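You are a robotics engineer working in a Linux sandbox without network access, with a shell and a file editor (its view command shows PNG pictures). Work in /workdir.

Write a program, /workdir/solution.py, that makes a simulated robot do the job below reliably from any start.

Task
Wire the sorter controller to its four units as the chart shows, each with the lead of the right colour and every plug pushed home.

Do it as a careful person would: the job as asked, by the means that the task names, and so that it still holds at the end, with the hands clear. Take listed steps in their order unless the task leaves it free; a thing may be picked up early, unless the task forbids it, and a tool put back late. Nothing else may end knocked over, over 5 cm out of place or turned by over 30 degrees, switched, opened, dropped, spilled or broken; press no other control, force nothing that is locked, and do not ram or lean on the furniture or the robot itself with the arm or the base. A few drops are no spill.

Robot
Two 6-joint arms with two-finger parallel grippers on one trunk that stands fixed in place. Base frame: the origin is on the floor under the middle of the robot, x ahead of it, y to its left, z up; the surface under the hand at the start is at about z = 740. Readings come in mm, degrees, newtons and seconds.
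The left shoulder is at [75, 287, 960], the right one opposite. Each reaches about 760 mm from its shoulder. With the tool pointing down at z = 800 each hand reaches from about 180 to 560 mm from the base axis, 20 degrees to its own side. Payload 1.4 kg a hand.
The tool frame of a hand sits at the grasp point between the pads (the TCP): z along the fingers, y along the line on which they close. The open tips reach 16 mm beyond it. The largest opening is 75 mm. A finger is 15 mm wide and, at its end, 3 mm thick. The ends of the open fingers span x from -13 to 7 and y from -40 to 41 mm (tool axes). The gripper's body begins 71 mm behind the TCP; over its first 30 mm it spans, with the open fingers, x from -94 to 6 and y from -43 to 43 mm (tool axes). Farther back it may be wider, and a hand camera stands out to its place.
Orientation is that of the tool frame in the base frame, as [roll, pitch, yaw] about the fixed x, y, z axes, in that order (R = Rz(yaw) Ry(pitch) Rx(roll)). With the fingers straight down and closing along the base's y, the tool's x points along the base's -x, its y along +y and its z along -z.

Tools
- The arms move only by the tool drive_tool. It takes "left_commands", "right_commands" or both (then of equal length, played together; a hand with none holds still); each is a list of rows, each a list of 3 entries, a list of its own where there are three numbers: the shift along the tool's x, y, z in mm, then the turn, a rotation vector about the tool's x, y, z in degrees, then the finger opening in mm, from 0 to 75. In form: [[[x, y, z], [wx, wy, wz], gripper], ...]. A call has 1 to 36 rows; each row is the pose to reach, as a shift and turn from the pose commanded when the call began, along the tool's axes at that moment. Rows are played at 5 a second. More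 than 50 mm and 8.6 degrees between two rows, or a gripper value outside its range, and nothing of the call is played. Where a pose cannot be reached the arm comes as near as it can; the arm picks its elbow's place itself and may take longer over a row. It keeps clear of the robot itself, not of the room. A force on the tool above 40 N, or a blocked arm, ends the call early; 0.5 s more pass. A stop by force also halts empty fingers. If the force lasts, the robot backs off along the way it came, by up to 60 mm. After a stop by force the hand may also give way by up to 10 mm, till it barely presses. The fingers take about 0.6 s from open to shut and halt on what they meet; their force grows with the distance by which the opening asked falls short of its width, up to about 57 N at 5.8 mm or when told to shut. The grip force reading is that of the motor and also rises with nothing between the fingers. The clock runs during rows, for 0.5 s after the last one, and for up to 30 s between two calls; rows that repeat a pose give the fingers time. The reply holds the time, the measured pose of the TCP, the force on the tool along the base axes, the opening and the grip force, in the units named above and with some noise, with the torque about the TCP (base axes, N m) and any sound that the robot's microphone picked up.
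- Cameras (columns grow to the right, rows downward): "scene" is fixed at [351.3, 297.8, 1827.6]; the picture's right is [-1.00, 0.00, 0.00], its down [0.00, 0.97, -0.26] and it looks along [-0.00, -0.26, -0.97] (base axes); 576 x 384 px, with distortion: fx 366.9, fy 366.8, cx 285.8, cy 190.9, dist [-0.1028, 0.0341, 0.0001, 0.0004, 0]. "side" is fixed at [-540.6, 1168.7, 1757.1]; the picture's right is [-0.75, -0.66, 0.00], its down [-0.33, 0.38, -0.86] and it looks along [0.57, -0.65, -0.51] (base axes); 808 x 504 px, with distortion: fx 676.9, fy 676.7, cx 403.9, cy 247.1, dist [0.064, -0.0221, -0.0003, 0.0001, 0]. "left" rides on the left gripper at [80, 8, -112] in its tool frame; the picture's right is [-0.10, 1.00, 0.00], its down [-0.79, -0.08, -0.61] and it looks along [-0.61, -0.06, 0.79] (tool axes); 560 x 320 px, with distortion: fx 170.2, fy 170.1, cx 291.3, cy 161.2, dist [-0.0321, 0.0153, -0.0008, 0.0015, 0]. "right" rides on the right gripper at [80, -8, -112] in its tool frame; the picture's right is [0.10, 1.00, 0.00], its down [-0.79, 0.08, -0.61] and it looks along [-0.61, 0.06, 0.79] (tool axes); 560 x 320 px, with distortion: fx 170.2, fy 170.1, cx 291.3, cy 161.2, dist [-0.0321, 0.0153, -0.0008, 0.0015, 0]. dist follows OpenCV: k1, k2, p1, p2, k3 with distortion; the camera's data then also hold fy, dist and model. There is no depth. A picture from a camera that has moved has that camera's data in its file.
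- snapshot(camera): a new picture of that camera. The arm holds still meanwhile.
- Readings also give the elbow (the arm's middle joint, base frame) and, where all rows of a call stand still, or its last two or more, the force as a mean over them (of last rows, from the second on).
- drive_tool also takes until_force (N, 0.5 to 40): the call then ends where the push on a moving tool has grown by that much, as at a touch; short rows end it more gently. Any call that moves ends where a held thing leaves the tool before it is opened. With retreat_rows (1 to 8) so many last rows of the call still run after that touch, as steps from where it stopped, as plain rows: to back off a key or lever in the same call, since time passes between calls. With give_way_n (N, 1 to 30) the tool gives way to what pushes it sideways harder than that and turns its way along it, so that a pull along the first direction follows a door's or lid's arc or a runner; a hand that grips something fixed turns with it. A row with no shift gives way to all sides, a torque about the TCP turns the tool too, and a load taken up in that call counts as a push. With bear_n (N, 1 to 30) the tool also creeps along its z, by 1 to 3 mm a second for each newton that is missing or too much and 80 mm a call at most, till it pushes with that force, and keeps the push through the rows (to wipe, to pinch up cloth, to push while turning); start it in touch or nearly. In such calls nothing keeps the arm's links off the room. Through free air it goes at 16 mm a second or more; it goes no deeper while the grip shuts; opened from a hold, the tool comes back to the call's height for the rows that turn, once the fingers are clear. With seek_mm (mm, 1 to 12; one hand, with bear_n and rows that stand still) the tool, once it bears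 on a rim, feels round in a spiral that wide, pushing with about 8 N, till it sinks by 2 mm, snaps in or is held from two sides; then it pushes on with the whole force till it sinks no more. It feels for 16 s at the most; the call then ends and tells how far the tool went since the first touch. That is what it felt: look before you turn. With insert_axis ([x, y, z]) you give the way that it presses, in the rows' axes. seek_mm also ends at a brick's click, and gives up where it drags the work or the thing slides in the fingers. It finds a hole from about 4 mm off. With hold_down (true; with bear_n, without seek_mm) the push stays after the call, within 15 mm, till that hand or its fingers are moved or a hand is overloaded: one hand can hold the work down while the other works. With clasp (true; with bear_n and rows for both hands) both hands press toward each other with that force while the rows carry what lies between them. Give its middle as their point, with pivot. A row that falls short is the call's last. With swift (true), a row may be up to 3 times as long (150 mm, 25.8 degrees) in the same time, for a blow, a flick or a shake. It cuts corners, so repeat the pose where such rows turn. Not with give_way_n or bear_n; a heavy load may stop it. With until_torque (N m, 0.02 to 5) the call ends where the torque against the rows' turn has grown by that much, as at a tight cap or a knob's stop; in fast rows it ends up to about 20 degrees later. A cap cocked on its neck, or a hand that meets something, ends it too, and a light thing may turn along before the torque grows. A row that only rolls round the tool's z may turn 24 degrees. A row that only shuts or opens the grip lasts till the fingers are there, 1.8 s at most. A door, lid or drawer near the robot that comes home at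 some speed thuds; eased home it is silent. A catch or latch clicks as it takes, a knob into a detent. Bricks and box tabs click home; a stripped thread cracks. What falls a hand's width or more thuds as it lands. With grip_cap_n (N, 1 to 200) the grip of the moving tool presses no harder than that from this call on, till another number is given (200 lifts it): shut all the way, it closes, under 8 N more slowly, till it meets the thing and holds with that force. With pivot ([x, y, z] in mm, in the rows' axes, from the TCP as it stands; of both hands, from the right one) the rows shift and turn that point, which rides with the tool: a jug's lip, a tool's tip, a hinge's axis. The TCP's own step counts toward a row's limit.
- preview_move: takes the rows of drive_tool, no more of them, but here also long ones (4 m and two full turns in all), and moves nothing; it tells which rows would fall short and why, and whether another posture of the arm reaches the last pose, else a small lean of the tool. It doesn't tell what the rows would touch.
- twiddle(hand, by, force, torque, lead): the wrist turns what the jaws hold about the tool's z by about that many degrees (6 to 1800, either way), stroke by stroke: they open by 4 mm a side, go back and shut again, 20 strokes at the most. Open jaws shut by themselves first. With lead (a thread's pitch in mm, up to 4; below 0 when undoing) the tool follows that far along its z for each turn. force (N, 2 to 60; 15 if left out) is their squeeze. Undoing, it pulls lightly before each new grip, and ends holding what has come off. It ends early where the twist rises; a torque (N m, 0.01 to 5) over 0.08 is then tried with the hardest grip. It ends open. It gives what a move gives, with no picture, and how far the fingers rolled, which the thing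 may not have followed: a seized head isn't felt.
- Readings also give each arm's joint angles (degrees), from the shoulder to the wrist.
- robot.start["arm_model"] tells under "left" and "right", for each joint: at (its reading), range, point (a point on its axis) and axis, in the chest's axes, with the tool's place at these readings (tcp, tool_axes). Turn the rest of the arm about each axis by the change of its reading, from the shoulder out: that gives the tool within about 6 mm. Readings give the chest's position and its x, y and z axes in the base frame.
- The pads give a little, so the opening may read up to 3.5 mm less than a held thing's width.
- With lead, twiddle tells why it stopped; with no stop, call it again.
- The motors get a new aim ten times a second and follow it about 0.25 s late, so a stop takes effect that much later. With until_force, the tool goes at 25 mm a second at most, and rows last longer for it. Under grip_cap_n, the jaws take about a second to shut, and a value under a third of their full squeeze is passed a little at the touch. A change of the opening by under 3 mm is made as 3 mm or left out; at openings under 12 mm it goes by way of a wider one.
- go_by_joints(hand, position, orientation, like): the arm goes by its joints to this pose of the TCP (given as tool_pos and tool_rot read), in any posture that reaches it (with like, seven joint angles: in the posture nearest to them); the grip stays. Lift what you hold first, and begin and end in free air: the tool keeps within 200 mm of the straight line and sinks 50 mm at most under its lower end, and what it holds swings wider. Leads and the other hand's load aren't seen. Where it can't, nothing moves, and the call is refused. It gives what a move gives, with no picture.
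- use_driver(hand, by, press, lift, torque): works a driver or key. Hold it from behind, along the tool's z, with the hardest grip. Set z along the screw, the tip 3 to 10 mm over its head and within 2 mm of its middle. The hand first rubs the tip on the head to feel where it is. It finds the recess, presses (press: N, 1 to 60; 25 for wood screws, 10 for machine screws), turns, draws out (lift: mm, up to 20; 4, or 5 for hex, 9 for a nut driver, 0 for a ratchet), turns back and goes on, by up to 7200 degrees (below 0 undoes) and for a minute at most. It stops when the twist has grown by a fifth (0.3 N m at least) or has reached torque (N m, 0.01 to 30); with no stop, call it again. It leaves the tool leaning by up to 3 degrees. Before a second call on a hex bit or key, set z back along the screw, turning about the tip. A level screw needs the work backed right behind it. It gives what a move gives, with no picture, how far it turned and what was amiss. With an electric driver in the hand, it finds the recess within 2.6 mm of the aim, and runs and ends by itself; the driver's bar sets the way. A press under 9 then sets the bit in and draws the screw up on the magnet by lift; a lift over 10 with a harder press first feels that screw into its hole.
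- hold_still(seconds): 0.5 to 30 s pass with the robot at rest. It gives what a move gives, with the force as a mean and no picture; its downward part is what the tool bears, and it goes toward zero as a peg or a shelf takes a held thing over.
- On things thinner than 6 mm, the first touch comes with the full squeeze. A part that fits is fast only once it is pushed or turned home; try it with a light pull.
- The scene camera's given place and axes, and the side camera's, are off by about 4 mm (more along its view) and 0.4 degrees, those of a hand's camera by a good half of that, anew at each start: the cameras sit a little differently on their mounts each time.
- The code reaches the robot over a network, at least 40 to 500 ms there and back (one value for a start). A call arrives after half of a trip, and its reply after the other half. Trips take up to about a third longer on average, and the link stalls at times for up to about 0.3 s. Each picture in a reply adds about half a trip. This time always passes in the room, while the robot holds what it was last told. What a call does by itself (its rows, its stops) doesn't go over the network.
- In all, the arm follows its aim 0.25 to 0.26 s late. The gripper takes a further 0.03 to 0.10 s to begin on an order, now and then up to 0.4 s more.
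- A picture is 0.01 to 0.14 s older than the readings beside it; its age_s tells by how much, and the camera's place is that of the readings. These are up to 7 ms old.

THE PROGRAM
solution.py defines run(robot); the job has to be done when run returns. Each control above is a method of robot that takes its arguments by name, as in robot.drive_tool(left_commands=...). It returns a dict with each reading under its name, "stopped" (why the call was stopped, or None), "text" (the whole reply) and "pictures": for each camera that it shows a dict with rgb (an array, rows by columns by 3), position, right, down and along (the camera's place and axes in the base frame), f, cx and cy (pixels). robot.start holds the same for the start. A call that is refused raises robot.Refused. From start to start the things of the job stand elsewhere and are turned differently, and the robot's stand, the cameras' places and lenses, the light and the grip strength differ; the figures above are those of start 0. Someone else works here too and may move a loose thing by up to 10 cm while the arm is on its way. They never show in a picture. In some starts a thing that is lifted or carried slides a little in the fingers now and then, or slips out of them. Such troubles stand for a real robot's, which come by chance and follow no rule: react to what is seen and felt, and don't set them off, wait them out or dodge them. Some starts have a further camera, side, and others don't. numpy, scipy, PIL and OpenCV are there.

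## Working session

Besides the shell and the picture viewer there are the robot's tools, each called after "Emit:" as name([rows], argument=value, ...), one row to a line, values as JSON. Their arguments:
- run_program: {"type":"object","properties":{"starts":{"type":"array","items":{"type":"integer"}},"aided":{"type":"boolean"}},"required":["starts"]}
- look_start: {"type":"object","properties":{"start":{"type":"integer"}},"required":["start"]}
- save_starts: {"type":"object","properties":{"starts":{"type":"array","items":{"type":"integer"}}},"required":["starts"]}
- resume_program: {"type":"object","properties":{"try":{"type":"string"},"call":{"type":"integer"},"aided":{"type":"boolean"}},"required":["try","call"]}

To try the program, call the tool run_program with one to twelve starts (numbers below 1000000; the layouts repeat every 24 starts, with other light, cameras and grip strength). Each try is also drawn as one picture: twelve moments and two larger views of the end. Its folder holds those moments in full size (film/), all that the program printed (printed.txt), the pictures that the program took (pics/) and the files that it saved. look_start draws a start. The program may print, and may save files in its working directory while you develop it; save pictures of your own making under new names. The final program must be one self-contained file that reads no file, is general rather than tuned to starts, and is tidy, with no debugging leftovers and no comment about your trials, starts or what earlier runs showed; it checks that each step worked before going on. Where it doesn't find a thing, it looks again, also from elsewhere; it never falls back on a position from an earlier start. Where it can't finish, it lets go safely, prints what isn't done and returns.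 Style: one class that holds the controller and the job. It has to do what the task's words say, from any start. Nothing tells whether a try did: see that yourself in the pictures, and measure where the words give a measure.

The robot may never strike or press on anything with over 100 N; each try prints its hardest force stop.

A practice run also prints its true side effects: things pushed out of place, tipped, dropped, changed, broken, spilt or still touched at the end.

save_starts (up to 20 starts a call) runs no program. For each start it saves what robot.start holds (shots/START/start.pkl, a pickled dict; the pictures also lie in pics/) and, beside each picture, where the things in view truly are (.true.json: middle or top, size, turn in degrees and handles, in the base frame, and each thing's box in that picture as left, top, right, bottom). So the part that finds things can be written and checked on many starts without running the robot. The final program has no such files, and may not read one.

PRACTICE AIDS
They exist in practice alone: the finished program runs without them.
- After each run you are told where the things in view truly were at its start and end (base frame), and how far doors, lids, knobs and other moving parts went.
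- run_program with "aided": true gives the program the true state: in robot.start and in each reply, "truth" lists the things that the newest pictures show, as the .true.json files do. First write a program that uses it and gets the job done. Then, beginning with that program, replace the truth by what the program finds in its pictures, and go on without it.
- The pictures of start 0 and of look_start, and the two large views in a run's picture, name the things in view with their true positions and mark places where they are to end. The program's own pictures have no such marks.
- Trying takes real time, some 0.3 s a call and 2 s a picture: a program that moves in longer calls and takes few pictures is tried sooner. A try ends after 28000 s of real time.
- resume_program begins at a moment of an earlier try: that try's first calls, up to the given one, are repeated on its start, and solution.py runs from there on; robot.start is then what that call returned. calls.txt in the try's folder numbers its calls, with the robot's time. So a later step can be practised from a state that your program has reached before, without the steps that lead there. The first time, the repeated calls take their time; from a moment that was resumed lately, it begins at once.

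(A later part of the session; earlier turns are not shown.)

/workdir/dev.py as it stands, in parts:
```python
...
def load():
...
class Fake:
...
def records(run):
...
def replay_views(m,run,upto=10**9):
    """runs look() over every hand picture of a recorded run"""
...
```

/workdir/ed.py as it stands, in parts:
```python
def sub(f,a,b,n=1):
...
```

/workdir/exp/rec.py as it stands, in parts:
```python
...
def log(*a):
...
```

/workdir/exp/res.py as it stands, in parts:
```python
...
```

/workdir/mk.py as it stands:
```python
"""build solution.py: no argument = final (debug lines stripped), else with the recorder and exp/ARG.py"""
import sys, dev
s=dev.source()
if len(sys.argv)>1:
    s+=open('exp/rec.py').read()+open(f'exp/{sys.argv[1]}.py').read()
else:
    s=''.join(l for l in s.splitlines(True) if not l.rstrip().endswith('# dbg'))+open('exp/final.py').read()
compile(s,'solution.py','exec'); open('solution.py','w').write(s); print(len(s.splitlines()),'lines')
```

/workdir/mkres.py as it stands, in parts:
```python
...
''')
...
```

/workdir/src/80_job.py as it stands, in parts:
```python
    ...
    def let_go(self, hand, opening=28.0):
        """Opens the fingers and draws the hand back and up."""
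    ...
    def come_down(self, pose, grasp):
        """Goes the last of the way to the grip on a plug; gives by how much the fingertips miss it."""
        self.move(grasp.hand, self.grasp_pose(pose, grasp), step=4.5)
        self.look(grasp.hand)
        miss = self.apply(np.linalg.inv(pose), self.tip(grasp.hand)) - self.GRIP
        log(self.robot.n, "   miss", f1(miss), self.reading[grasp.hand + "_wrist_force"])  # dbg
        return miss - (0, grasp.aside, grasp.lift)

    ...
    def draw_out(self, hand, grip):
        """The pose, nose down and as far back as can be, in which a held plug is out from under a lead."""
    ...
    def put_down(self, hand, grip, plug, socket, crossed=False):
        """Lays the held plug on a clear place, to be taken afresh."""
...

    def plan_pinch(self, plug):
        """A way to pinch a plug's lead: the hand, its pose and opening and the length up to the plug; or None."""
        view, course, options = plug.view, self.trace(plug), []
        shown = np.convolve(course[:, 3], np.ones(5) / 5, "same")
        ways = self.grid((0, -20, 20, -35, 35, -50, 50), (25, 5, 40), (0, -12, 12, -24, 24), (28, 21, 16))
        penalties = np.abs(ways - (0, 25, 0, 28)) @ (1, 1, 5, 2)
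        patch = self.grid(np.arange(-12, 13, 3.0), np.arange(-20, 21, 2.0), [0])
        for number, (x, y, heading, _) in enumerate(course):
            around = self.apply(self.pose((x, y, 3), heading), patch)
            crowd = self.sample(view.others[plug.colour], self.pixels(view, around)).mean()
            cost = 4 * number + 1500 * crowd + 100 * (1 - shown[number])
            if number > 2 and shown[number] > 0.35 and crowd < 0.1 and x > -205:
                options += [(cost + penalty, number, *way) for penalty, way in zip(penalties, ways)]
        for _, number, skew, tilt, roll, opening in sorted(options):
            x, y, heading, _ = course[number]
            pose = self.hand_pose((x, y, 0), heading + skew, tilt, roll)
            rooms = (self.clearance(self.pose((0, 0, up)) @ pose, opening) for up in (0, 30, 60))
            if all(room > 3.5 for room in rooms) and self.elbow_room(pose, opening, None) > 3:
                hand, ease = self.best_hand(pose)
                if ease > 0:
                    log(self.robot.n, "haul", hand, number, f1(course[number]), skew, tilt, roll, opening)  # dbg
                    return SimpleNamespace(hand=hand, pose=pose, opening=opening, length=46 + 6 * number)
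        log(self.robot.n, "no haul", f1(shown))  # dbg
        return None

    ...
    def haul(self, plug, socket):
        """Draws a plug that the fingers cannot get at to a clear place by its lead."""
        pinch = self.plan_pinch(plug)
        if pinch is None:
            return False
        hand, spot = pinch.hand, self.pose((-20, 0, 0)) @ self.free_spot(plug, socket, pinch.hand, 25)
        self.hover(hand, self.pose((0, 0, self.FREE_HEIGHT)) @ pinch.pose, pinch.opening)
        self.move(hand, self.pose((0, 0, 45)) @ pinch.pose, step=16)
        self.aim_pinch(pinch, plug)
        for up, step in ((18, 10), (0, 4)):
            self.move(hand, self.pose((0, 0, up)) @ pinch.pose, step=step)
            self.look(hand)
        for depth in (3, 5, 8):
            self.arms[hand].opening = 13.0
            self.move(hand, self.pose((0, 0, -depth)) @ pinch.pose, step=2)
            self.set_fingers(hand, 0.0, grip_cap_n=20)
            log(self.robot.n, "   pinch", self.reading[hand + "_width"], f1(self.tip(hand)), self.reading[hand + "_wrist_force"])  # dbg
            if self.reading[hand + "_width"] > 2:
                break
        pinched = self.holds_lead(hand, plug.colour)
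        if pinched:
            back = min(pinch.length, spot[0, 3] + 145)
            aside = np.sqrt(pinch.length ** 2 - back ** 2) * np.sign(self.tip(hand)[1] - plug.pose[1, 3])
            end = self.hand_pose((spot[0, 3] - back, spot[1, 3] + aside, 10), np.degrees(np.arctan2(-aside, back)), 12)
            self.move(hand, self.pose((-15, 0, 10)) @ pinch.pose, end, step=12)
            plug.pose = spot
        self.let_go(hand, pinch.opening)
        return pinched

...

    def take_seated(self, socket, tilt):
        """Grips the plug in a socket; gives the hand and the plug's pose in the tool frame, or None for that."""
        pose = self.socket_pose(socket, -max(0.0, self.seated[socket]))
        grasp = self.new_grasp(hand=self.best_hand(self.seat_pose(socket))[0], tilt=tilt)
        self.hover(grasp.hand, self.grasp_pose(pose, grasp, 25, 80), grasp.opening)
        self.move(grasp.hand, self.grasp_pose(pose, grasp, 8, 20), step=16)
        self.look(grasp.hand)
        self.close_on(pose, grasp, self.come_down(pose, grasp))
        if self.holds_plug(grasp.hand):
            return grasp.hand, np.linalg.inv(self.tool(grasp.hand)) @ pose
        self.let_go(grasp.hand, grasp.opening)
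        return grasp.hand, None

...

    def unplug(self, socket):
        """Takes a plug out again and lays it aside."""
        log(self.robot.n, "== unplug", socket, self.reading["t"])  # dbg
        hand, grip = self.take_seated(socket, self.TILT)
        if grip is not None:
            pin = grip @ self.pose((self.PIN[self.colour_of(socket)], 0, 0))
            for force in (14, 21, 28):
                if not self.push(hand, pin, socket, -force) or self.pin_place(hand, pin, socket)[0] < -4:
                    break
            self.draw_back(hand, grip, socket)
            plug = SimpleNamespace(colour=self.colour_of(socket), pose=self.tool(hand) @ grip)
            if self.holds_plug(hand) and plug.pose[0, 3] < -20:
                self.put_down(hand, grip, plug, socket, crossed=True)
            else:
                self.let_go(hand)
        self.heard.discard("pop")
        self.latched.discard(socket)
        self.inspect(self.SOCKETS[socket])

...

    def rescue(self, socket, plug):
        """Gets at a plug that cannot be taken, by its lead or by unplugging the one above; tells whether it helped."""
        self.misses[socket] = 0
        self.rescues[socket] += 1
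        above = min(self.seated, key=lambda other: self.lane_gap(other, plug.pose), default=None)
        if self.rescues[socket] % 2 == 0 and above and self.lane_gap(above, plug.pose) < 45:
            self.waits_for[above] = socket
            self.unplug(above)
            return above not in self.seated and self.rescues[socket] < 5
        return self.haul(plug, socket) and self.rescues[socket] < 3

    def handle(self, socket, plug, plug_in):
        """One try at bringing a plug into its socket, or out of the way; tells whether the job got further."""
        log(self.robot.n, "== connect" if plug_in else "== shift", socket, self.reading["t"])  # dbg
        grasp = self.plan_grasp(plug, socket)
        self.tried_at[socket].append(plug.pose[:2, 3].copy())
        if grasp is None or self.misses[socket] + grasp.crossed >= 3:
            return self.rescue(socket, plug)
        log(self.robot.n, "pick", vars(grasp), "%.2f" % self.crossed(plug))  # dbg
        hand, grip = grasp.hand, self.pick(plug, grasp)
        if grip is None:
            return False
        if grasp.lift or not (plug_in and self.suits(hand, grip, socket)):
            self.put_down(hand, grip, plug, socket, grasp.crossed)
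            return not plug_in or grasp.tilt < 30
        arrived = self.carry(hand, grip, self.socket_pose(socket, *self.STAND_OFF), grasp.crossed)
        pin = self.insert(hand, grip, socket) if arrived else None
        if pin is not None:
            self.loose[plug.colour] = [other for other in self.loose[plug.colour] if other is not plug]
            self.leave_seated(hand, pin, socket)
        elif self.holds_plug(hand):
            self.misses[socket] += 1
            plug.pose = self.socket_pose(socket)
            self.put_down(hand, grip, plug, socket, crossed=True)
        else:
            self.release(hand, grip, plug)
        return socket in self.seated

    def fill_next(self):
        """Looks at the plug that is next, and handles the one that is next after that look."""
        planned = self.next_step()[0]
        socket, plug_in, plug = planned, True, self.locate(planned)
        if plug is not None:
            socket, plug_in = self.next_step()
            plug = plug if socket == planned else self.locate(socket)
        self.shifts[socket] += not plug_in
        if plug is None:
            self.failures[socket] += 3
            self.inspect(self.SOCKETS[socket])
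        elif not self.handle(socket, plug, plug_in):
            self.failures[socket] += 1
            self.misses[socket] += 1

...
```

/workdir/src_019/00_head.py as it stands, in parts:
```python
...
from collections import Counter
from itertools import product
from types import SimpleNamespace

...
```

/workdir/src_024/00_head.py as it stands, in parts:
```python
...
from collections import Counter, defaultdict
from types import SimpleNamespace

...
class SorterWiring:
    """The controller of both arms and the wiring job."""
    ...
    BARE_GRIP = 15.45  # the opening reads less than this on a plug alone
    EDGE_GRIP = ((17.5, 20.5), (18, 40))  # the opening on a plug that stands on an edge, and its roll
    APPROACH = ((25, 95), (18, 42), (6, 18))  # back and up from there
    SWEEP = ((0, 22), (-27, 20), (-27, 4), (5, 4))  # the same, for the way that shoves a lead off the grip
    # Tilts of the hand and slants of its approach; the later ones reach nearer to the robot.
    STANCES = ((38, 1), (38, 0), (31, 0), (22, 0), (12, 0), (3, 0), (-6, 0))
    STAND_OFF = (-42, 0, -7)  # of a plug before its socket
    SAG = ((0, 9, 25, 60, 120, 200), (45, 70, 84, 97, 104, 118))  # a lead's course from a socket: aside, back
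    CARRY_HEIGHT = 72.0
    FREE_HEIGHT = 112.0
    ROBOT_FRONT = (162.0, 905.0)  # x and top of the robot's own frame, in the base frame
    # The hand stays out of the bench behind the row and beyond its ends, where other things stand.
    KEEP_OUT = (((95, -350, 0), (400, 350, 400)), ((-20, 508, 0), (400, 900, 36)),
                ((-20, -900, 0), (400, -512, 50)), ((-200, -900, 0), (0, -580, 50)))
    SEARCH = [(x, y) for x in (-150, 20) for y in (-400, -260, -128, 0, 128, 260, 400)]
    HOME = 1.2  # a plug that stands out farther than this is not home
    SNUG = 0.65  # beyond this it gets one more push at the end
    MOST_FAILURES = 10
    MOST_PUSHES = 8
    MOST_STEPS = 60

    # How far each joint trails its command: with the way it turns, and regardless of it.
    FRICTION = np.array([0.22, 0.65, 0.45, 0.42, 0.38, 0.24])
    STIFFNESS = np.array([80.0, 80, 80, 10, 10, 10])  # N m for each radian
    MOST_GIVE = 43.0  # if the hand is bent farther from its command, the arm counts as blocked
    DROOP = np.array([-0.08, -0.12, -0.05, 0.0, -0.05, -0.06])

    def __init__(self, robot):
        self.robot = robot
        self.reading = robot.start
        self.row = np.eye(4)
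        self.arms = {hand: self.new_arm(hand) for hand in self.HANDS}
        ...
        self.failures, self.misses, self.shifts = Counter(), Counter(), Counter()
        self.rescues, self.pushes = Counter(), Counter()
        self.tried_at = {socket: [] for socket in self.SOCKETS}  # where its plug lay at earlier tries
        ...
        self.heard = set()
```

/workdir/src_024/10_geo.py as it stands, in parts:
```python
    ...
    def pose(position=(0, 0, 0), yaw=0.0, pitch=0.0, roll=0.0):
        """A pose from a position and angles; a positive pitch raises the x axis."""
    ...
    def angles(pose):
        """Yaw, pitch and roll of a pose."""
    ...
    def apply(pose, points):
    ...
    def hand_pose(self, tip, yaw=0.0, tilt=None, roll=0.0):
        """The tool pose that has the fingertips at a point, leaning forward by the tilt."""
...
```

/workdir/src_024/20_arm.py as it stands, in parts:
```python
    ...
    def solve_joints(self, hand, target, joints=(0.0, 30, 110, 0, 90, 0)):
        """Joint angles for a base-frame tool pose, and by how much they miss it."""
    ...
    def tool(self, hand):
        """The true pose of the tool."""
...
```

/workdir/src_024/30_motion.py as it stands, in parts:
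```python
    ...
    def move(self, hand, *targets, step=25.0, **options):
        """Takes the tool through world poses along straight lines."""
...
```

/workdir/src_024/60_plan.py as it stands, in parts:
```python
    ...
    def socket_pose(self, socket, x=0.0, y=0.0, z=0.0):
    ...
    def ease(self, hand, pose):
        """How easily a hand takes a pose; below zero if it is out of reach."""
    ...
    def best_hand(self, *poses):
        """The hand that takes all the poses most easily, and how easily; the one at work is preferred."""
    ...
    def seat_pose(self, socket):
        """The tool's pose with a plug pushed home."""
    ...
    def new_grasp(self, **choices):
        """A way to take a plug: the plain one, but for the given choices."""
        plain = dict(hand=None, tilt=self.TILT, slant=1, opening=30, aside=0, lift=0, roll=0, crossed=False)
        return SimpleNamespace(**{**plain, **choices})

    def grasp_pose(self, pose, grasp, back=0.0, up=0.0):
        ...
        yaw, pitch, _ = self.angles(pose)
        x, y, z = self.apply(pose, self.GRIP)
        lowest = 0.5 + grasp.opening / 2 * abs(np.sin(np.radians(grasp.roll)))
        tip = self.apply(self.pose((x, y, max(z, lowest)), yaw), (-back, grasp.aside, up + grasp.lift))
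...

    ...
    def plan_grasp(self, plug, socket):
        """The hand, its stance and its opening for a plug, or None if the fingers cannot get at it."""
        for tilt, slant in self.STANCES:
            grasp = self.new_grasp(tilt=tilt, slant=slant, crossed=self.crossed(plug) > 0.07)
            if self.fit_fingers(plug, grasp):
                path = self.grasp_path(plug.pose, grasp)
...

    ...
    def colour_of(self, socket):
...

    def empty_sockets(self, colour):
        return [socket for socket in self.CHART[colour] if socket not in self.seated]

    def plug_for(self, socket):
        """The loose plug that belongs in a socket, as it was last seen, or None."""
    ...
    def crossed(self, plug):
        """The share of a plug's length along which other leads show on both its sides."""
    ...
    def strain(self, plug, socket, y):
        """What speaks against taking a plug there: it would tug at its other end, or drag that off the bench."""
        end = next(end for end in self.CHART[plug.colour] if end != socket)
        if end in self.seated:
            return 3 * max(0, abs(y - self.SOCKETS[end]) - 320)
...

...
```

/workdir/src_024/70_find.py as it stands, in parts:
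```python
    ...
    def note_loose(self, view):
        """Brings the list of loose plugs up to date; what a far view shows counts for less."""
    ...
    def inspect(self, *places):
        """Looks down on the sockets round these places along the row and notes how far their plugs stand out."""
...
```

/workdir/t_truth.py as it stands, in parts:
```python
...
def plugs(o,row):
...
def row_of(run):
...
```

```bash
cd /workdir && cat > t_haul2.py <<'EOF'
"""every haul: the hand's way and what it did to the plugs"""
from dev import *
from t_truth import plugs,row_of
from scipy.spatial.transform import Rotation as Rot
for d in sorted(glob.glob('runs/0[2-9]*')):
    run=os.path.basename(d)
    if not os.path.exists(d+'/log.txt'): continue
    L=open(d+'/log.txt').read().splitlines()
    if not any(' haul ' in l and 'no haul' not in l for l in L): continue
    R=records(run); row=row_of(run)
    for i,l in enumerate(L):
        w=l.split()
        if len(w)>2 and w[1]=='haul':
            hand=w[2]; sock=L[i-1].split()[3] if '==' in L[i-1] else '?'
            nxt=[x for x in L[i+1:i+8] if x.split()[1] in('pinch','pinched')]
            if not nxt: print(run,l,'nopinch'); continue
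            n=int(nxt[-1].split()[0]); 
            def tp(k):
                o=next(R[j][2] for j in range(k,0,-1) if hand+'_tool_pos' in R[j][2]); M=Rot.from_euler('xyz',o[hand+'_tool_rot'],degrees=True).as_matrix()
                p=np.array(o[hand+'_tool_pos'])+M@(7,0,16)-(row[0],row[1],740); return '(%d,%d|%d)'%(p[0],p[1],np.degrees(np.arctan2(-M[0,1],M[1,1])))
            def st(a,b):
                S={}
                for k in range(a,min(b,len(R))):
                    P=plugs(R[k][2],row)
                    for c in set(p[0] for p in P):
                        Q=sorted([p for p in P if p[0]==c],key=lambda p:p[1][1])
                        if len(Q)==2: S[c]=Q
                return S
            A,B=st(max(0,n-12),n+1),st(n+1,n+7); mv=[]
            for c in A:
                if c in B:
                    for a,b in zip(A[c],B[c]):
                        if np.linalg.norm(a[1]-b[1])>8: mv.append('%s(%d,%d|%d)>(%d,%d,%d|%d)'%(c[0],*a[1][:2],a[2],*b[1],b[2]))
            print(run[:3]+run[9:],n,sock,'k',w[3],'w',[x.split()[2] for x in nxt if x.split()[1]=='pinch'][-1],tp(n),tp(n+1),*mv)
EOF
timeout 570 python3 t_haul2.py
```

```text
02524 21 C k 7 w 3.6 (-28,-132|55) (-132,-123|0) b(-21,-407|-18)>(-41,-339,6|20) b(52,-128|-19)>(-61,-170,7|-55)
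02524 85 A k 11 w 3.2 (-80,-107|74) (-146,13|29) b(-41,-339|20)>(-54,-294,7|2) b(-58,-166|-53)>(-105,-6,6|4) w(63,-414|12)>(-1,-352,7|-21) w(-16,-33|15)>(-49,21,7|-36)
02525 21 COUNTER k 4 w 3.2 (48,-369|-7) (-117,-346|0) b(107,-344|30)>(-50,-327,7|26)
02529 32 C k 22 w 0.0 (-8,-234|51) (-4,-235|50)
02529 32 C k 22 w 0.0 (-8,-234|51) (-4,-235|50)
02529 165 C k 21 w 0.0 (-9,-219|92) (-6,-219|92)
02529 203 C k 23 w 0.0 (-7,-231|66) (-2,-233|66)
02529 237 C k 8 w 3.0 (-28,-101|16) (-50,-105|15)
02529 253 C k 6 w 3.6 (-24,-99|8) (-128,-122|5) b(54,-137|-32)>(-60,0,7|9)
02535 105 A k 8 w 3.8 (-99,-70|34) (-112,-80|1) b(-80,-269|13)>(-89,-273,7|13) w(-9,-62|-9)>(-46,-138,6|-43)
02541 238 C k 3 w 3.7 (-149,-147|65) (-109,-117|0) b(-2,-393|20)>(-22,-372,7|7) b(-108,-103|39)>(-50,-120,7|-12)
02544 297 B k 10 w 3.4 (-183,-8|-22) (-143,-21|26) y(-94,33|36)>(-78,42,7|60)
02629 23 C k 23 w 3.0 (-10,-237|85) (-137,-281|62) b(38,-417|-8)>(-23,-397,7|30) b(76,-130|-9)>(-31,-175,7|-13)
03134 298 SENSOR k 3 w 0.0 (-23,286|77) (-13,284|77)
03134 314 SENSOR k 3 w 0.0 (-21,290|72) (-13,287|72)
03134 330 SENSOR k 3 w 0.0 (-23,292|72) (-14,290|72)
03134 342 SENSOR k 3 w 3.6 (-34,299|62) (-111,342|-1) y(5,352|50)>(-24,380,7|12)
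03153 25 C k 22 w 0.0 (-2,-233|88) (2,-233|88)
03153 37 C k 16 w 3.2 (-7,-192|87) (-138,-229|51) b(38,-417|-9)>(-27,-385,7|32) b(77,-131|-11)>(-28,-199,7|-32)
03253 24 C k 17 w 0.0 (-5,-206|70) (-5,-205|70)
03334 23 SENSOR k 3 w 0.0 (-39,291|77) (-28,289|77)
03453 22 C k 17 w 2.8 (-10,-207|70) (-138,-239|53) b(37,-416|-10)>(-30,-385,7|29) b(77,-130|-10)>(-22,-205,7|-38)
03534 21 SENSOR k 3 w 3.6 (-46,294|76) (-108,342|-1) y(-16,356|60)>(-25,364,7|1)
03629 22 C k 16 w 2.7 (-8,-197|69) (-139,-227|51) b(38,-417|-8)>(-27,-386,7|31) b(75,-130|-9)>(-27,-201,7|-33)
0375 22 C k 17 w 3.1 (-7,-204|70) (-137,-237|53) b(37,-416|-10)>(-30,-386,7|28) b(76,-129|-10)>(-22,-216,7|-45)
03848 23 C k 8 w 3.4 (-31,-143|56) (-144,-128|0) b(-21,-407|-16)>(-70,-325,7|23) b(58,-128|-14)>(-72,-187,6|-68)
03849 27 COUNTER k 5 w 3.1 (36,-361|5) (-129,-343|0) b(96,-315|49)>(-52,-317,7|34)
03859 122 A k 8 w 4.5 (-104,-54|27) (-110,-73|0) b(-79,-274|4)>(-89,-273,7|14) w(-10,-65|-14)>(-21,-121,7|-32)
04030 118 SENSOR k 3 w 3.5 (-31,222|50) (-105,244|0) w(-29,81|3)>(-36,86,7|3) y(28,244|9)>(-40,267,9|15) r(-35,181|-13)>(-93,219,7|33)
04030 383 SENSOR k 3 w 3.9 (-65,312|71) (-141,309|19) y(-55,372|85)>(-127,362,7|81)
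04234 243 SENSOR k 8 w 0.0 (-54,191|100) (-54,190|100)
04872 23 C k 5 w 3.1 (-16,-123|34) (-119,-125|0) b(-21,-407|-15)>(-28,-368,6|15) b(54,-127|-16)>(-52,-155,7|-33)
04872 84 A k 11 w 3.1 (-81,-109|81) (-142,8|29) b(-28,-368|16)>(-26,-331,7|44) b(-52,-153|-31)>(-78,-110,7|-1) w(63,-414|12)>(-14,-370,7|-27) w(-18,-34|13)>(-38,17,7|-33)
04872 292 BELT k 15 w 3.5 (-142,-248|-31) (-144,-133|-45) b(-38,-280|31)>(-68,-305,7|-4) w(-31,-318|-32)>(-46,-155,6|31)
04873 50 COUNTER k 3 w 3.2 (48,-366|15) (-114,-345|0) b(95,-320|51)>(-48,-326,7|27)
04876 90 D k 18 w 4.1 (-118,118|-66) (-96,174|-55) r(-15,59|16)>(-26,162,7|35) r(-133,340|27)>(-143,393,7|14)
04877 27 C k 17 w 0.0 (-7,-204|68) (-5,-204|68)
04877 41 C k 15 w 3.2 (-17,-185|75) (-140,-217|49) b(37,-417|-14)>(-32,-379,7|30) b(77,-131|-13)>(-31,-188,7|-30)
04882 174 D k 5 w 3.1 (-96,-40|-47) (-126,-104|-2) y(-97,286|18)>(-109,248,7|18) r(-21,-57|8)>(-58,-72,7|40) r(-125,223|17)>(-140,161,7|8)
04981 172 C k 11 w 0.0 (-102,-15|66) (-102,-15|66) b(-13,-17|-33)>(-25,-7,7|-26) r(-117,203|15)>(-117,213,7|21)
04981 274 A k 3 w 3.8 (-165,90|49) (-112,118|0) b(-97,-287|2)>(-97,-276,7|6) w(-52,-347|-22)>(-78,-327,7|-35) w(-114,120|31)>(-48,102,6|-15)
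04988 227 B k 6 w 3.4 (-172,37|-41) (-135,12|0) y(-96,18|-12)>(-56,33,7|20)
050101 23 C k 17 w 3.2 (-9,-198|70) (-135,-234|53) b(37,-417|-9)>(-25,-390,7|31) b(76,-130|-10)>(-22,-207,7|-34)
050106 92 B k 8 w 3.4 (-44,-36|85) (-143,26|-2) y(-38,44|99)>(-79,59,7|74) y(-104,283|22)>(-85,287,7|20)
050106 283 BELT k 11 w 3.4 (-66,-279|-68) (-75,-231|-37)
050106 304 BELT k 10 w 3.4 (-79,-283|-61) (-144,-194|-26) w(14,-339|-14)>(-36,-189,7|26)
05096 23 C k 7 w 3.3 (-25,-134|49) (-135,-123|0) b(-21,-407|-17)>(-42,-335,6|21) b(58,-127|-15)>(-64,-170,7|-58)
05097 27 COUNTER k 3 w 3.0 (42,-371|17) (-119,-349|0) b(86,-311|64)>(-53,-316,7|42)
05098 265 COUNTER k 10 w 0.0 (-80,97|123) (-69,104|123)
05098 281 BELT k 3 w 3.5 (-129,-322|-42) (-108,-252|2) w(-85,-358|-45)>(-49,-264,9|-1)
05098 405 COUNTER k 3 w 3.3 (-116,128|76) (-98,-88|5) b(-74,149|-148)>(-246,-7,-11|175)
051121 27 COUNTER k 4 w 2.9 (48,-363|11) (-115,-346|0) b(99,-324|46)>(-47,-329,7|27)
05170 270 BELT k 22 w 3.2 (-117,-230|-62) (-142,-85|-60) b(-13,-289|16)>(-66,-192,7|58) w(6,-341|-31)>(-56,-231,7|-9)
05197 53 COUNTER k 3 w 2.5 (43,-370|15) (-115,-351|0) b(89,-316|61)>(-46,-323,7|35) b(-21,-105|31)>(-20,-116,6|-13)
05197 211 BELT k 5 w 3.0 (-79,-299|-34) (-128,-244|0) w(-6,-328|-14)>(-52,-237,7|29)
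052107 120 B k 16 w 3.8 (-120,40|-44) (-137,15|53) y(-11,70|56)>(-96,115,6|99) y(28,357|4)>(-71,257,7|-9) r(-115,233|40)>(-256,25,-124|124)
```

```bash
cd /workdir && python3 - <<'EOF'
from dev import *
R=records('052_start107')
for t in R[0][2]['truth']:
    if 'lead' in t['name']: print({k:v for k,v in t.items()})
for n in (125,185):
  for t in R[n][2]['truth']:
    if 'red' in t['name']: print(n,t)
m=load(); J=m.SorterWiring(Fake(R[0][2])); J.row=J.pose((483,55,740))
for z in (300,400,480,540):
  for tilt in (38,58):
    print(z,tilt,[(y,int(J.ease('right',J.hand_pose((-20,y,z),0,tilt)))) for y in (-290,-150,0,100,185)])
EOF
python3 - <<'EOF'
import cv2
im=cv2.imread('/workdir/runs/052_start107/film.png'); print(im.shape)
EOF
ls runs/052_start107/film
```

```text
{'name': 'yellow lead', 'centre': [408.0, 293.0, 743.0], 'corners': [[409.0, 90.0, 747.0], [520.0, 465.0, 747.0], [469.0, 461.0, 742.0], [364.0, 123.0, 742.0]], 'top_z': 747.0}
{'name': 'red lead', 'centre': [313.0, 262.0, 743.0], 'corners': [[339.0, 130.0, 744.0], [370.0, 124.0, 747.0], [330.0, 410.0, 747.0], [299.0, 392.0, 743.0]], 'top_z': 747.0}
{'name': 'white lead', 'centre': [313.0, -185.0, 745.0], 'corners': [[315.0, -355.0, 742.0], [375.0, -370.0, 747.0], [365.0, -1.0, 747.0], [298.0, -25.0, 745.0]], 'top_z': 748.0}
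{'name': 'blue lead', 'centre': [304.0, -95.0, 744.0], 'corners': [[333.0, -215.0, 743.0], [373.0, -218.0, 747.0], [314.0, 47.0, 747.0], [279.0, 28.0, 743.0]], 'top_z': 747.0}
125 {'name': 'red lead', 'centre': [317.0, 43.0, 737.0], 'corners': [[447.0, -19.0, 777.0], [447.0, -19.0, 777.0], [220.0, 67.0, 646.0], [216.0, 58.0, 670.0]], 'top_z': 777.0}
125 {'name': 'red plug', 'centre': [229.0, 76.0, 623.0], 'size': [16.0, 14.0, 38.0], 'yaw': 34.0, 'tilt': 30, 'foot_top_z': [602.0, 643.0]}
125 {'name': 'red plug', 'centre': [474.0, -20.0, 778.0], 'size': [16.0, 14.0, 38.0], 'yaw': -91.0, 'tilt': 91, 'foot_top_z': [770.0, 785.0]}
185 {'name': 'red lead', 'centre': [319.0, 43.0, 740.0], 'corners': [[447.0, -20.0, 777.0], [447.0, -20.0, 777.0], [222.0, 62.0, 647.0], [221.0, 52.0, 671.0]], 'top_z': 777.0}
185 {'name': 'red plug', 'centre': [228.0, 75.0, 624.0], 'size': [16.0, 14.0, 38.0], 'yaw': 48.0, 'tilt': 32, 'foot_top_z': [603.0, 645.0]}
185 {'name': 'red plug', 'centre': [474.0, -20.0, 778.0], 'size': [16.0, 14.0, 38.0], 'yaw': -91.0, 'tilt': 91, 'foot_top_z': [770.0, 785.0]}
300 38 [(-290, 51), (-150, 34), (0, -50), (100, -50), (185, -50)]
300 58 [(-290, 79), (-150, 65), (0, 29), (100, -50), (185, -50)]
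400 38 [(-290, 11), (-150, -50), (0, -50), (100, -50), (185, -50)]
400 58 [(-290, 52), (-150, 36), (0, -50), (100, -50), (185, -50)]
480 38 [(-290, -50), (-150, -50), (0, -50), (100, -50), (185, -50)]
480 58 [(-290, 19), (-150, -50), (0, -50), (100, -50), (185, -50)]
540 38 [(-290, -50), (-150, -50), (0, -50), (100, -50), (185, -50)]
540 58 [(-290, -50), (-150, -50), (0, -50), (100, -50), (185, -50)]
(1000, 1280, 3)
00_0s.png
01_22s.png
02_54s.png
03_80s.png
04_102s.png
05_130s.png
06_174s.png
07_218s.png
08_272s.png
09_340s.png
10_446s.png
11_545s.png
```

```bash
cd /workdir && python3 - <<'EOF'
from dev import *
R=records('052_start107')
m=load(); J=m.SorterWiring(Fake(R[0][2]))
print(J.arms['left'].limits.T)
for row in ((483,55),(533,-45),(533,55)):
  J.row=J.pose((*row,740)); print(row)
  for z in (350,420,490):
    for tilt in (60,75,90):
      print(' ',z,tilt,[(y,*[int(J.ease(h,J.hand_pose((-50,y,z),0,tilt))) for h in J.HANDS]) for y in (-190,-75,0,75,190)])
print(J.solve_joints('left',J.row@J.hand_pose((-50,75,420),0,85)))
EOF
```

```text
[[-148.  -88.    2.  -88.    2. -118.]
 [ 173.  118.  175.   88.  178.  118.]]
(483, 55)
  350 60 [(-190, -50, 66), (-75, 35, 45), (0, 53, 22), (75, 65, -50), (190, 75, -50)]
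  350 75 [(-190, 21, 85), (-75, 59, 68), (0, 74, 50), (75, 85, 24), (190, 94, -50)]
  350 90 [(-190, 49, 89), (-75, 78, 86), (0, 92, 70), (75, 90, 50), (190, 65, -20)]
  420 60 [(-190, -50, 44), (-75, 1, 19), (0, 29, -50), (75, 44, -50), (190, 54, -50)]
  420 75 [(-190, -50, 68), (-75, 40, 50), (0, 57, 30), (75, 67, -50), (190, 76, -50)]
  420 90 [(-190, 34, 88), (-75, 65, 73), (0, 78, 57), (75, 88, 36), (190, 95, -50)]
  490 60 [(-190, -50, 11), (-75, -50, -50), (0, -50, -50), (75, 10, -50), (190, 26, -50)]
  490 75 [(-190, -50, 46), (-75, 10, 24), (0, 33, -21), (75, 45, -50), (190, 54, -50)]
  490 90 [(-190, 9, 71), (-75, 47, 55), (0, 61, 39), (75, 70, 11), (190, 77, -50)]
(533, -45)
  350 60 [(-190, -50, 66), (-75, -50, 56), (0, 15, 42), (75, 39, 21), (190, 59, -50)]
  350 75 [(-190, -50, 86), (-75, 19, 77), (0, 46, 66), (75, 63, 50), (190, 80, 4)]
  350 90 [(-190, -50, 87), (-75, 45, 94), (0, 66, 83), (75, 81, 69), (190, 97, 37)]
  420 60 [(-190, -50, 45), (-75, -50, 33), (0, -50, 15), (75, 10, -50), (190, 37, -50)]
  420 75 [(-190, -50, 69), (-75, -50, 60), (0, 25, 48), (75, 45, 30), (190, 63, -50)]
  420 90 [(-190, -50, 89), (-75, 30, 80), (0, 52, 70), (75, 68, 56), (190, 83, 20)]
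  490 60 [(-190, -50, 13), (-75, -50, -21), (0, -50, -50), (75, -50, -50), (190, -3, -50)]
  490 75 [(-190, -50, 48), (-75, -50, 37), (0, -50, 22), (75, 18, -21), (190, 40, -50)]
  490 90 [(-190, -50, 71), (-75, 2, 63), (0, 33, 53), (75, 50, 37), (190, 65, -50)]
(533, 55)
  350 60 [(-190, -50, 58), (-75, 25, 37), (0, 45, 10), (75, 57, -50), (190, 67, -50)]
  350 75 [(-190, 11, 79), (-75, 52, 61), (0, 67, 43), (75, 78, 14), (190, 87, -50)]
  350 90 [(-190, 41, 96), (-75, 71, 79), (0, 85, 63), (75, 95, 42), (190, 86, -50)]
  420 60 [(-190, -50, 35), (-75, -50, 5), (0, 18, -50), (75, 35, -50), (190, 46, -50)]
  420 75 [(-190, -50, 62), (-75, 33, 43), (0, 50, 21), (75, 61, -50), (190, 70, -50)]
  420 90 [(-190, 24, 82), (-75, 58, 66), (0, 72, 50), (75, 81, 26), (190, 89, -50)]
  490 60 [(-190, -50, -8), (-75, -50, -50), (0, -50, -50), (75, -11, -50), (190, 14, -50)]
  490 75 [(-190, -50, 39), (-75, -5, 14), (0, 24, -50), (75, 38, -50), (190, 48, -50)]
  490 90 [(-190, -14, 64), (-75, 40, 48), (0, 54, 30), (75, 64, -6), (190, 71, -50)]
(array([ 34.66, -10.17, 110.57,  -4.33, 124.51,   3.45]), np.float64(0.0018889942719880592))
```

```bash
cd /workdir && python3 - <<'EOF'
from ed import *
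# grip farther ahead
sub('60_plan.py',"plain = dict(hand=None, tilt=self.TILT, slant=1, opening=30, aside=0, lift=0, roll=0, crossed=False)",
 "plain = dict(hand=None, tilt=self.TILT, slant=1, opening=30, ahead=0, aside=0, lift=0, roll=0, crossed=False)")
sub('60_plan.py',"x, y, z = self.apply(pose, self.GRIP)\n        lowest","x, y, z = self.apply(pose, self.GRIP + (grasp.ahead, 0, 0))\n        lowest")
sub('60_plan.py',"""        for tilt, slant in self.STANCES:
            grasp = self.new_grasp(tilt=tilt, slant=slant, crossed=self.crossed(plug) > 0.07)
""","""        for ahead, (tilt, slant) in product((0, 14), self.STANCES):
            grasp = self.new_grasp(tilt=tilt, slant=slant, ahead=ahead, crossed=self.crossed(plug) > 0.07)
""")
sub('00_head.py',"from types import","from itertools import product\nfrom types import")
sub('80_job.py',"return miss - (0, grasp.aside, grasp.lift)","return miss - (grasp.ahead, grasp.aside, grasp.lift)")
sub('80_job.py',"if grasp.lift or not (plug_in","if grasp.lift or grasp.ahead or not (plug_in")
sub('80_job.py',"return not plug_in or grasp.tilt < 30","return not plug_in or grasp.tilt < 30 or grasp.ahead > 0")
# haul
sub('80_job.py',"def plan_pinch(self, plug):","def plan_pinch(self, plug, socket):")
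sub('80_job.py',"pinch = self.plan_pinch(plug)","pinch = self.plan_pinch(plug, socket)")
sub('80_job.py',"crowd < 0.1 and x > -205:","crowd < 0.06 + 0.04 * self.rescues[socket] and x > -205:")
sub('80_job.py',"""            end = self.hand_pose((spot[0, 3] - back, spot[1, 3] + aside, 10), np.degrees(np.arctan2(-aside, back)), 12)
""","""            yaw = np.clip(np.degrees(np.arctan2(-aside, back)), min(pinch.yaw, 0) - 10, max(pinch.yaw, 0) + 10)
            end = self.hand_pose((spot[0, 3] - back, spot[1, 3] + aside, 10), yaw, 12)
""")
sub('80_job.py',"return SimpleNamespace(hand=hand, pose=pose, opening=opening, length=46 + 6 * number)",
 "return SimpleNamespace(hand=hand, pose=pose, yaw=heading, opening=opening, length=46 + 6 * number)")
# reel
sub('80_job.py','''    def take_seated(self, socket, tilt):
        """Grips the plug in a socket; gives the hand and the plug's pose in the tool frame, or None for that."""
        pose = self.socket_pose(socket, -max(0.0, self.seated[socket]))
        grasp = self.new_grasp(hand=self.best_hand(self.seat_pose(socket))[0], tilt=tilt)
''','''    def take_seated(self, socket, tilt, onward=()):
        """Grips the plug in a socket; gives the hand and the plug's pose in the tool frame, or None for that."""
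        pose = self.socket_pose(socket, -max(0.0, self.seated[socket]))
        grasp = self.new_grasp(hand=self.best_hand(self.seat_pose(socket), *onward)[0], tilt=tilt)
''')
sub('80_job.py','''    def unplug(self, socket):
        """Takes a plug out again and lays it aside."""''','''    def unplug(self, socket, onward=()):
        """Takes a plug out again and lays it aside, by way of the given poses of the tool."""''')
sub('80_job.py',"hand, grip = self.take_seated(socket, self.TILT)\n","hand, grip = self.take_seated(socket, self.TILT, onward)\n")
sub('80_job.py',"""                self.put_down(hand, grip, plug, socket, crossed=True)
            else:
                self.let_go(hand)
""","""                if onward:
                    self.move(hand, *self.draw_out(hand, grip) @ np.linalg.inv(grip), *onward, step=16)
                self.put_down(hand, grip, plug, socket, crossed=not onward)
            else:
                self.let_go(hand)
""".replace("*self.draw_out(hand, grip) @ np.linalg.inv(grip), ",""))
sub('80_job.py','''    def rescue(self, socket, plug):
        """Gets at a plug that cannot be taken, by its lead or by unplugging the one above; tells whether it helped."""
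        self.misses[socket] = 0
        self.rescues[socket] += 1
''','''    def lay_afresh(self, socket):
        """Gets back a plug that is lost or tangled: lifts the other end until the lead hangs free, and lays it out."""
        end, outer = self.other_end(socket), self.CHART[self.colour_of(socket)][1]
        if end not in self.seated or self.layings[outer] >= self.MOST_LAYINGS:
            return False
        self.layings[outer] += 1
        self.failures[socket] = 0
        self.waits_for[end] = socket
        shift = self.SOCKETS[outer] - self.SOCKETS[end]
        self.unplug(end, [self.hand_pose((x, self.SOCKETS[end] + share * shift, z), 0, tilt)
                          for x, share, z, tilt in self.HOIST])
        return True

    def rescue(self, socket, plug):
        """Gets at a plug that cannot be taken, by its lead or by unplugging another one; tells whether it helped."""
        self.misses[socket] = 0
        self.rescues[socket] += 1
        if self.rescues[socket] % 5 == 0 and self.lay_afresh(socket):
            return True
''')
sub('80_job.py',"""            self.failures[socket] += 3
            self.inspect(self.SOCKETS[socket])
""","""            self.failures[socket] += 3
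            self.inspect(self.SOCKETS[socket])
            if self.failures[socket] > 5 and socket not in self.seated:
                self.lay_afresh(socket)
""")
sub('60_plan.py',"""    def empty_sockets(self, colour):""","""    def other_end(self, socket):
        return next(end for end in self.CHART[self.colour_of(socket)] if end != socket)

    def empty_sockets(self, colour):""")
sub('60_plan.py',"        end = next(end for end in self.CHART[plug.colour] if end != socket)\n","        end = self.other_end(socket)\n")
sub('00_head.py',"self.rescues, self.pushes = Counter(), Counter()","self.rescues, self.layings, self.pushes = Counter(), Counter(), Counter()")
sub('00_head.py',"    MOST_PUSHES = 8\n","    MOST_PUSHES = 8\n    MOST_LAYINGS = 3\n")
sub('00_head.py',"    CARRY_HEIGHT = 72.0\n","""    # The way that hangs a lead free and lays it out: x, the share of the way to its unit, z and the hand's tilt.
    HOIST = ((-85, 0, 60, 30), (-70, 0, 300, 80), (-10, 1, 480, 88), (-70, 1, 330, 80), (-65, 0, 90, 38))
    CARRY_HEIGHT = 72.0
""")
EOF
sed -i '/self.waits_for\[end\] = socket/d' src/80_job.py
cat > t_case.py <<'EOF'
"""t_case.py RUN N SOCKET: what the planner makes of a recorded view"""
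from dev import *
import sys
m=load(); run,n,s=sys.argv[1],int(sys.argv[2]),sys.argv[3]
J,V=replay_views(m,run,n); J.seated={k:0 for k in sys.argv[4].split(',')}; m.verbose=True
J.note_loose(V[n]); p=J.plug_for(s); print([(q.colour,q.pose[:3,3],J.angles(q.pose)) for c in J.loose for q in J.loose[c]])
g=J.plan_grasp(p,s); print(g)
for r in (1,2,3,4): J.rescues[s]=r; print(r,J.plan_pinch(p,s) is not None)
EOF
timeout 550 python3 t_case.py 052_start114 218 BELT A,B,C,D,GATES,SENSOR | cut -c1-300
```

```text
[('white', array([ -35.52, -315.85,    7.17]), array([-38.39,  -0.71,   0.05])), ('blue', array([ -50.92, -293.05,    7.  ]), array([-147.,   -0.,    0.]))]
namespace(hand='right', tilt=31, slant=0, opening=30, ahead=14, aside=-2, lift=0, roll=12, crossed=np.False_)
0 no haul [0.5 0.6 0.7 0.7 0.6 0.5 0.4 0.3 0.1 0.0 0.1 0.2 0.4 0.5 0.7 0.8 0.8 0.8 0.8 0.6 0.4 0.3 0.3 0.4 0.4 0.4]
1 False
0 no haul [0.5 0.6 0.7 0.7 0.6 0.5 0.4 0.3 0.1 0.0 0.1 0.2 0.4 0.5 0.7 0.8 0.8 0.8 0.8 0.6 0.4 0.3 0.3 0.4 0.4 0.4]
2 False
0 haul right 3 [-83.6 -273.6 -44.4 0.7] 0 25 0 28
3 True
0 haul right 3 [-83.6 -273.6 -44.4 0.7] 0 25 0 28
4 True
```

```bash
cd /workdir && grep -E "^2[5-7][0-9] " runs/052_start107/log.txt | cut -c1-100 | head -12; python3 mkres.py 052_start107:262:ALL 052_start114:214:ALL; sed -n '260,265p' runs/052_start107/calls.txt | cut -c1-100
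```

```text
250    grip [0.2 0.0 -0.5] [0.2 -0.4 -0.0] 0.91 tip [-20.4 0.5 -5.3] row 0.70
250    suits [7.7 32.5 88.3]
251    trim [0.7 -0.1 0.2]
254    feel 0 [0.4 0.0 0.4] [1.9 3.3 0.8]
255    heard snap
255    push 22 0 [10.8 1.1 0.8] {'snap'}
260    seat BELT -0.2 0.92 1.00 row 0.73
260    seat COUNTER -0.4 0.85 0.00 row 0.73
263 view left [-65.7 260.6 114.6] 0.78
265 view left [-176.0 261.2 113.6] 0.75
267 view left [-66.1 400.7 113.4] 0.76
269 view left [-174.8 403.6 111.9] 0.77
1730 lines
[(429.2, [483.0, 54.6], 'ALL'), (344.7, [483.0, -45.4], 'ALL')]
260 424.0 s snapshot
261 427.3 s drive_tool
262 429.2 s drive_tool
263 429.3 s snapshot
264 430.9 s drive_tool
265 431.1 s snapshot
```

Emit:
resume_program(try="052_start107", call=262, aided=true)

```text
start 107: the program ran to its end; ended at 729 s after 174 calls; force stops 0; side effects: none; picture: runs/053_start107/film.png
truly, at the start (base frame, mm): yellow lead middle [408.0, 293.0, 743.0]; yellow plug middle [548.0, 458.0, 747.0], turned -105.0 degrees; yellow plug middle [437.0, 84.0, 747.0], turned -103.0 degrees; red lead middle [313.0, 262.0, 743.0]; red plug middle [356.0, 413.0, 747.0], turned -82.0 degrees; red plug middle [396.0, 129.0, 747.0], turned -80.0 degrees; white lead middle [313.0, -185.0, 745.0]; white plug middle [392.0, -6.0, 747.0], turned -99.0 degrees; white plug middle [401.0, -366.0, 747.0], turned -80.0 degrees; blue lead middle [304.0, -95.0, 744.0]; blue plug middle [343.0, 48.0, 747.0], turned -89.0 degrees; blue plug middle [399.0, -206.0, 747.0], turned -66.0 degrees
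truly, at the end (base frame, mm): yellow lead middle [362.0, 188.0, 769.0]; yellow plug middle [476.0, 345.0, 778.0], turned -90.0 degrees; yellow plug middle [475.0, 80.0, 778.0], turned -91.0 degrees; red lead middle [399.0, 109.0, 758.0]; red plug middle [474.0, 240.0, 777.0], turned -91.0 degrees; red plug middle [473.0, -20.0, 778.0], turned -90.0 degrees; white lead middle [389.0, -26.0, 757.0]; white plug middle [474.0, 130.0, 778.0], turned -90.0 degrees; white plug middle [474.0, -130.0, 778.0], turned -89.0 degrees; blue lead middle [397.0, -101.0, 758.0]; blue plug middle [475.0, 29.0, 778.0], turned -88.0 degrees; blue plug middle [475.0, -235.0, 778.0], turned -91.0 degrees; sorting cup middle [493.0, -485.0, 762.0], turned -90.0 degrees; scrap tray middle [558.0, 630.0, 755.0], turned -90.0 degrees; bearing ball middle [439.0, -563.0, 761.0], turned -90.0 degrees; bearing ball middle [397.0, -563.0, 761.0], turned -90.0 degrees
```

Emit:
resume_program(try="052_start114", call=214, aided=true)

```text
start 114: the program ran to its end; ended at 541 s after 121 calls; force stops 0; side effects: none; picture: runs/054_start114/film.png
truly, at the start (base frame, mm): yellow lead middle [330.0, 200.0, 743.0]; yellow plug middle [456.0, 373.0, 747.0], turned -102.0 degrees; yellow plug middle [378.0, -9.0, 747.0], turned -102.0 degrees; red lead middle [370.0, 182.0, 743.0]; red plug middle [435.0, 327.0, 747.0], turned -91.0 degrees; red plug middle [431.0, 37.0, 747.0], turned -91.0 degrees; white lead middle [424.0, -271.0, 745.0]; white plug middle [446.0, -47.0, 747.0], turned -73.0 degrees; white plug middle [562.0, -419.0, 747.0], turned -73.0 degrees; blue lead middle [367.0, -303.0, 743.0]; blue plug middle [370.0, -145.0, 747.0], turned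 -67.0 degrees; blue plug middle [483.0, -412.0, 747.0], turned -67.0 degrees; wiring chart middle [695.0, -36.0, 873.0], turned -85.0 degrees
truly, at the end (base frame, mm): yellow lead middle [354.0, 100.0, 757.0]; yellow plug middle [476.0, 245.0, 778.0], turned -90.0 degrees; yellow plug middle [475.0, -20.0, 778.0], turned -90.0 degrees; red lead middle [405.0, 15.0, 765.0]; red plug middle [473.0, 140.0, 777.0], turned -90.0 degrees; red plug middle [474.0, -120.0, 778.0], turned -90.0 degrees; white lead middle [381.0, -142.0, 762.0]; white plug middle [474.0, 30.0, 778.0], turned -91.0 degrees; white plug middle [473.0, -230.0, 779.0], turned -90.0 degrees; blue lead middle [399.0, -201.0, 758.0]; blue plug middle [475.0, -70.0, 778.0], turned -90.0 degrees; blue plug middle [475.0, -335.0, 778.0], turned -90.0 degrees; sorting cup middle [493.0, -585.0, 762.0], turned -90.0 degrees; bearing ball middle [397.0, -663.0, 761.0], turned -90.0 degrees; bearing ball middle [439.0, -663.0, 761.0], turned -90.0 degrees; bearing ball middle [397.0, -705.0, 761.0], turned -90.0 degrees
```

```bash
cd /workdir; python3 sm.py '053*' '054*' | cut -c1-400; python3 t_truth.py 053_start107 r | cut -c1-1200; grep -E "view|unplug|put" runs/053_start107/log.txt | tail -12 | cut -c1-160
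```

```text
053_start107 
 65 unplug D: w15.1 p-14 HEARD(pop) p-21 put[-28,-75 seatD,-2.6,0.13,-1.00 
 95 D: r w14.8 pitch-10 f f f p22 p27! 
 122 GATES: l w14.8 pitch9 f f f p22 STOP(stopped in row 9 (left hand)) p27 p16 seatGATES,5.1,0.87,1.00 
 149 push again GATES: w14.8 p22! 
END {'SENSOR': np.float64(-0.4143258012722829), 'BELT': np.float64(-0.09722266028481186), 'COUNTER': np.float64(-0.1770340611552288), 'A': np.float64(-0.07654984036138464), 'B': np.float64(-0.1738316932918268), 'C': np.float64(0.7036575425106104), 'D': np.float64(-0.48923946860566814), 'GATES': np.float64(0.41751307234268803)}
054_start114 
 10 BELT: r[22,0,26,-2,12] 
 16 BELT: r[38,1,26,-2,12] 
 22 BELT: r[22,0,26,-2,12] w15.1 put[-28,-240 42COUNTER[38,1,30,-2,0] ok, 
 69 BELT: haul right 9 pinch3.4 
 84 BELT: r w15.1 pitch-9 f f f p22 p27! 
END {'SENSOR': np.float64(0.06524834574100935), 'GATES': np.float64(0.6253783793083484), 'A': np.float64(-0.08731402831969683), 'B': np.float64(-0.5200294076466471), 'C': np.float64(0.11542171905152464), 'D': np.float64(-0.17340628063044583), 'COUNTER': np.float64(-0.3112712351080143), 'BELT': np.float64(-0.9814758401472738)}
0 r(-259,24,-124|138,-58) r(-0,-75,38|-1,1) ; 72 r(-3,-75,38|1,1) ; 73 r(-256,79,-138|134,-50) r(-29,-78,25|0,-2) ; 74 r(-259,58,-144|151,-56) r(-39,-74,25|1,1) ; 75 r(-88,139,78|56,-76) r(-12,145,458|1,48) ; 76 r(-109,152,7|1,0) r(-42,-75,96|1,2) ; 77 r(-109,152,7|1,0) r(-42,-75,96|1,2) ; 78 r(-113,188,7|-3,-1) r(-28,-75,20|1,1) ; 79 r(-113,188,7|-3,-1) r(-28,-75,20|1,1) ; 80 r(-112,188,7|-3,0) r(-27,-75,10|1,1) ; 81 r(-112,188,7|-3,0) r(-30,-75,7|2,-11) ; 82 r(-112,188,7|-3,0) r(-30,-75,7|2,-11) ; 83 r(-112,188,7|-3,0) r(-30,-75,7|2,-11) ; 84 r(-112,188,7|-3,0) r(-30,-75,7|2,-11) ; 85 r(-112,188,7|-3,0) r(-30,-75,7|2,-11) ; 86 r(-112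,188,7|-3,0) r(-30,-75,7|2,-11) ; 87 r(-112,188,7|-3,0) r(-30,-75,7|2,-11) ; 88 r(-112,188,7|-3,0) r(-30,-75,7|2,-11) ; 89 r(-112,188,7|-3,0) r(-30,-75,7|2,-11) ; 90 r(-112,188,7|-3,0) r(-30,-75,7|2,-11) ; 91 r(-112,188,7|-3,0) r(-30,-75,7|2,-11) ; 92 r(-112,188,7|-3,0) r(-30,-75,7|2,-11) ; 93 r(-112,188,7|-3,0) r(-30,-75,7|2,-11) ; 94 r(-112,188,7|-3,0) r(-30,-75,7|2,-11) ; 95 r(-112,188,7|-3,0) r(-30,-75,7|2,-11) ; 96 r(-112,188,7|-3,0) r(-30,-75,7|2,-11) ; 97 r(-112,188,7|-3,0) r(-30,-75,7|2,-11) ; 98 r(-112,188,7|-3,0) r(-30,-75,7|2,-11) ; 99 r(-1
53 view left [-173.7 127.6 107.5] 0.77
55 view left [-63.3 -0.1 105.3] 0.77
57 view left [-173.4 -3.1 105.5] 0.78
60 view right [-68.0 -128.3 112.5] 0.82
62 view right [-178.1 -130.2 110.6] 0.83
65 == unplug D 527.8
77 put down [-28.0 -75.0 12.4] 38
88 view left [-65.7 257.1 106.4] 0.81 r2.2(-28,-75,0,0)
90 view left [-174.5 256.8 106.6] 0.78 r2.2(-28,-75,0,0) r*1.9(-112,187,-3,0)
92 view left [-172.6 186.3 108.4] 0.80 r*2.1(-111,187,-3,0) r2.2(-28,-75,0,0)
95 view right [-118.4 -75.0 116.0] 0.83 r*2.0(-28,-75,1,0) r2.1(-111,187,-3,0)
122 view left [-174.9 184.6 105.5] 0.80 r*2.0(-100,192,4,0)
```

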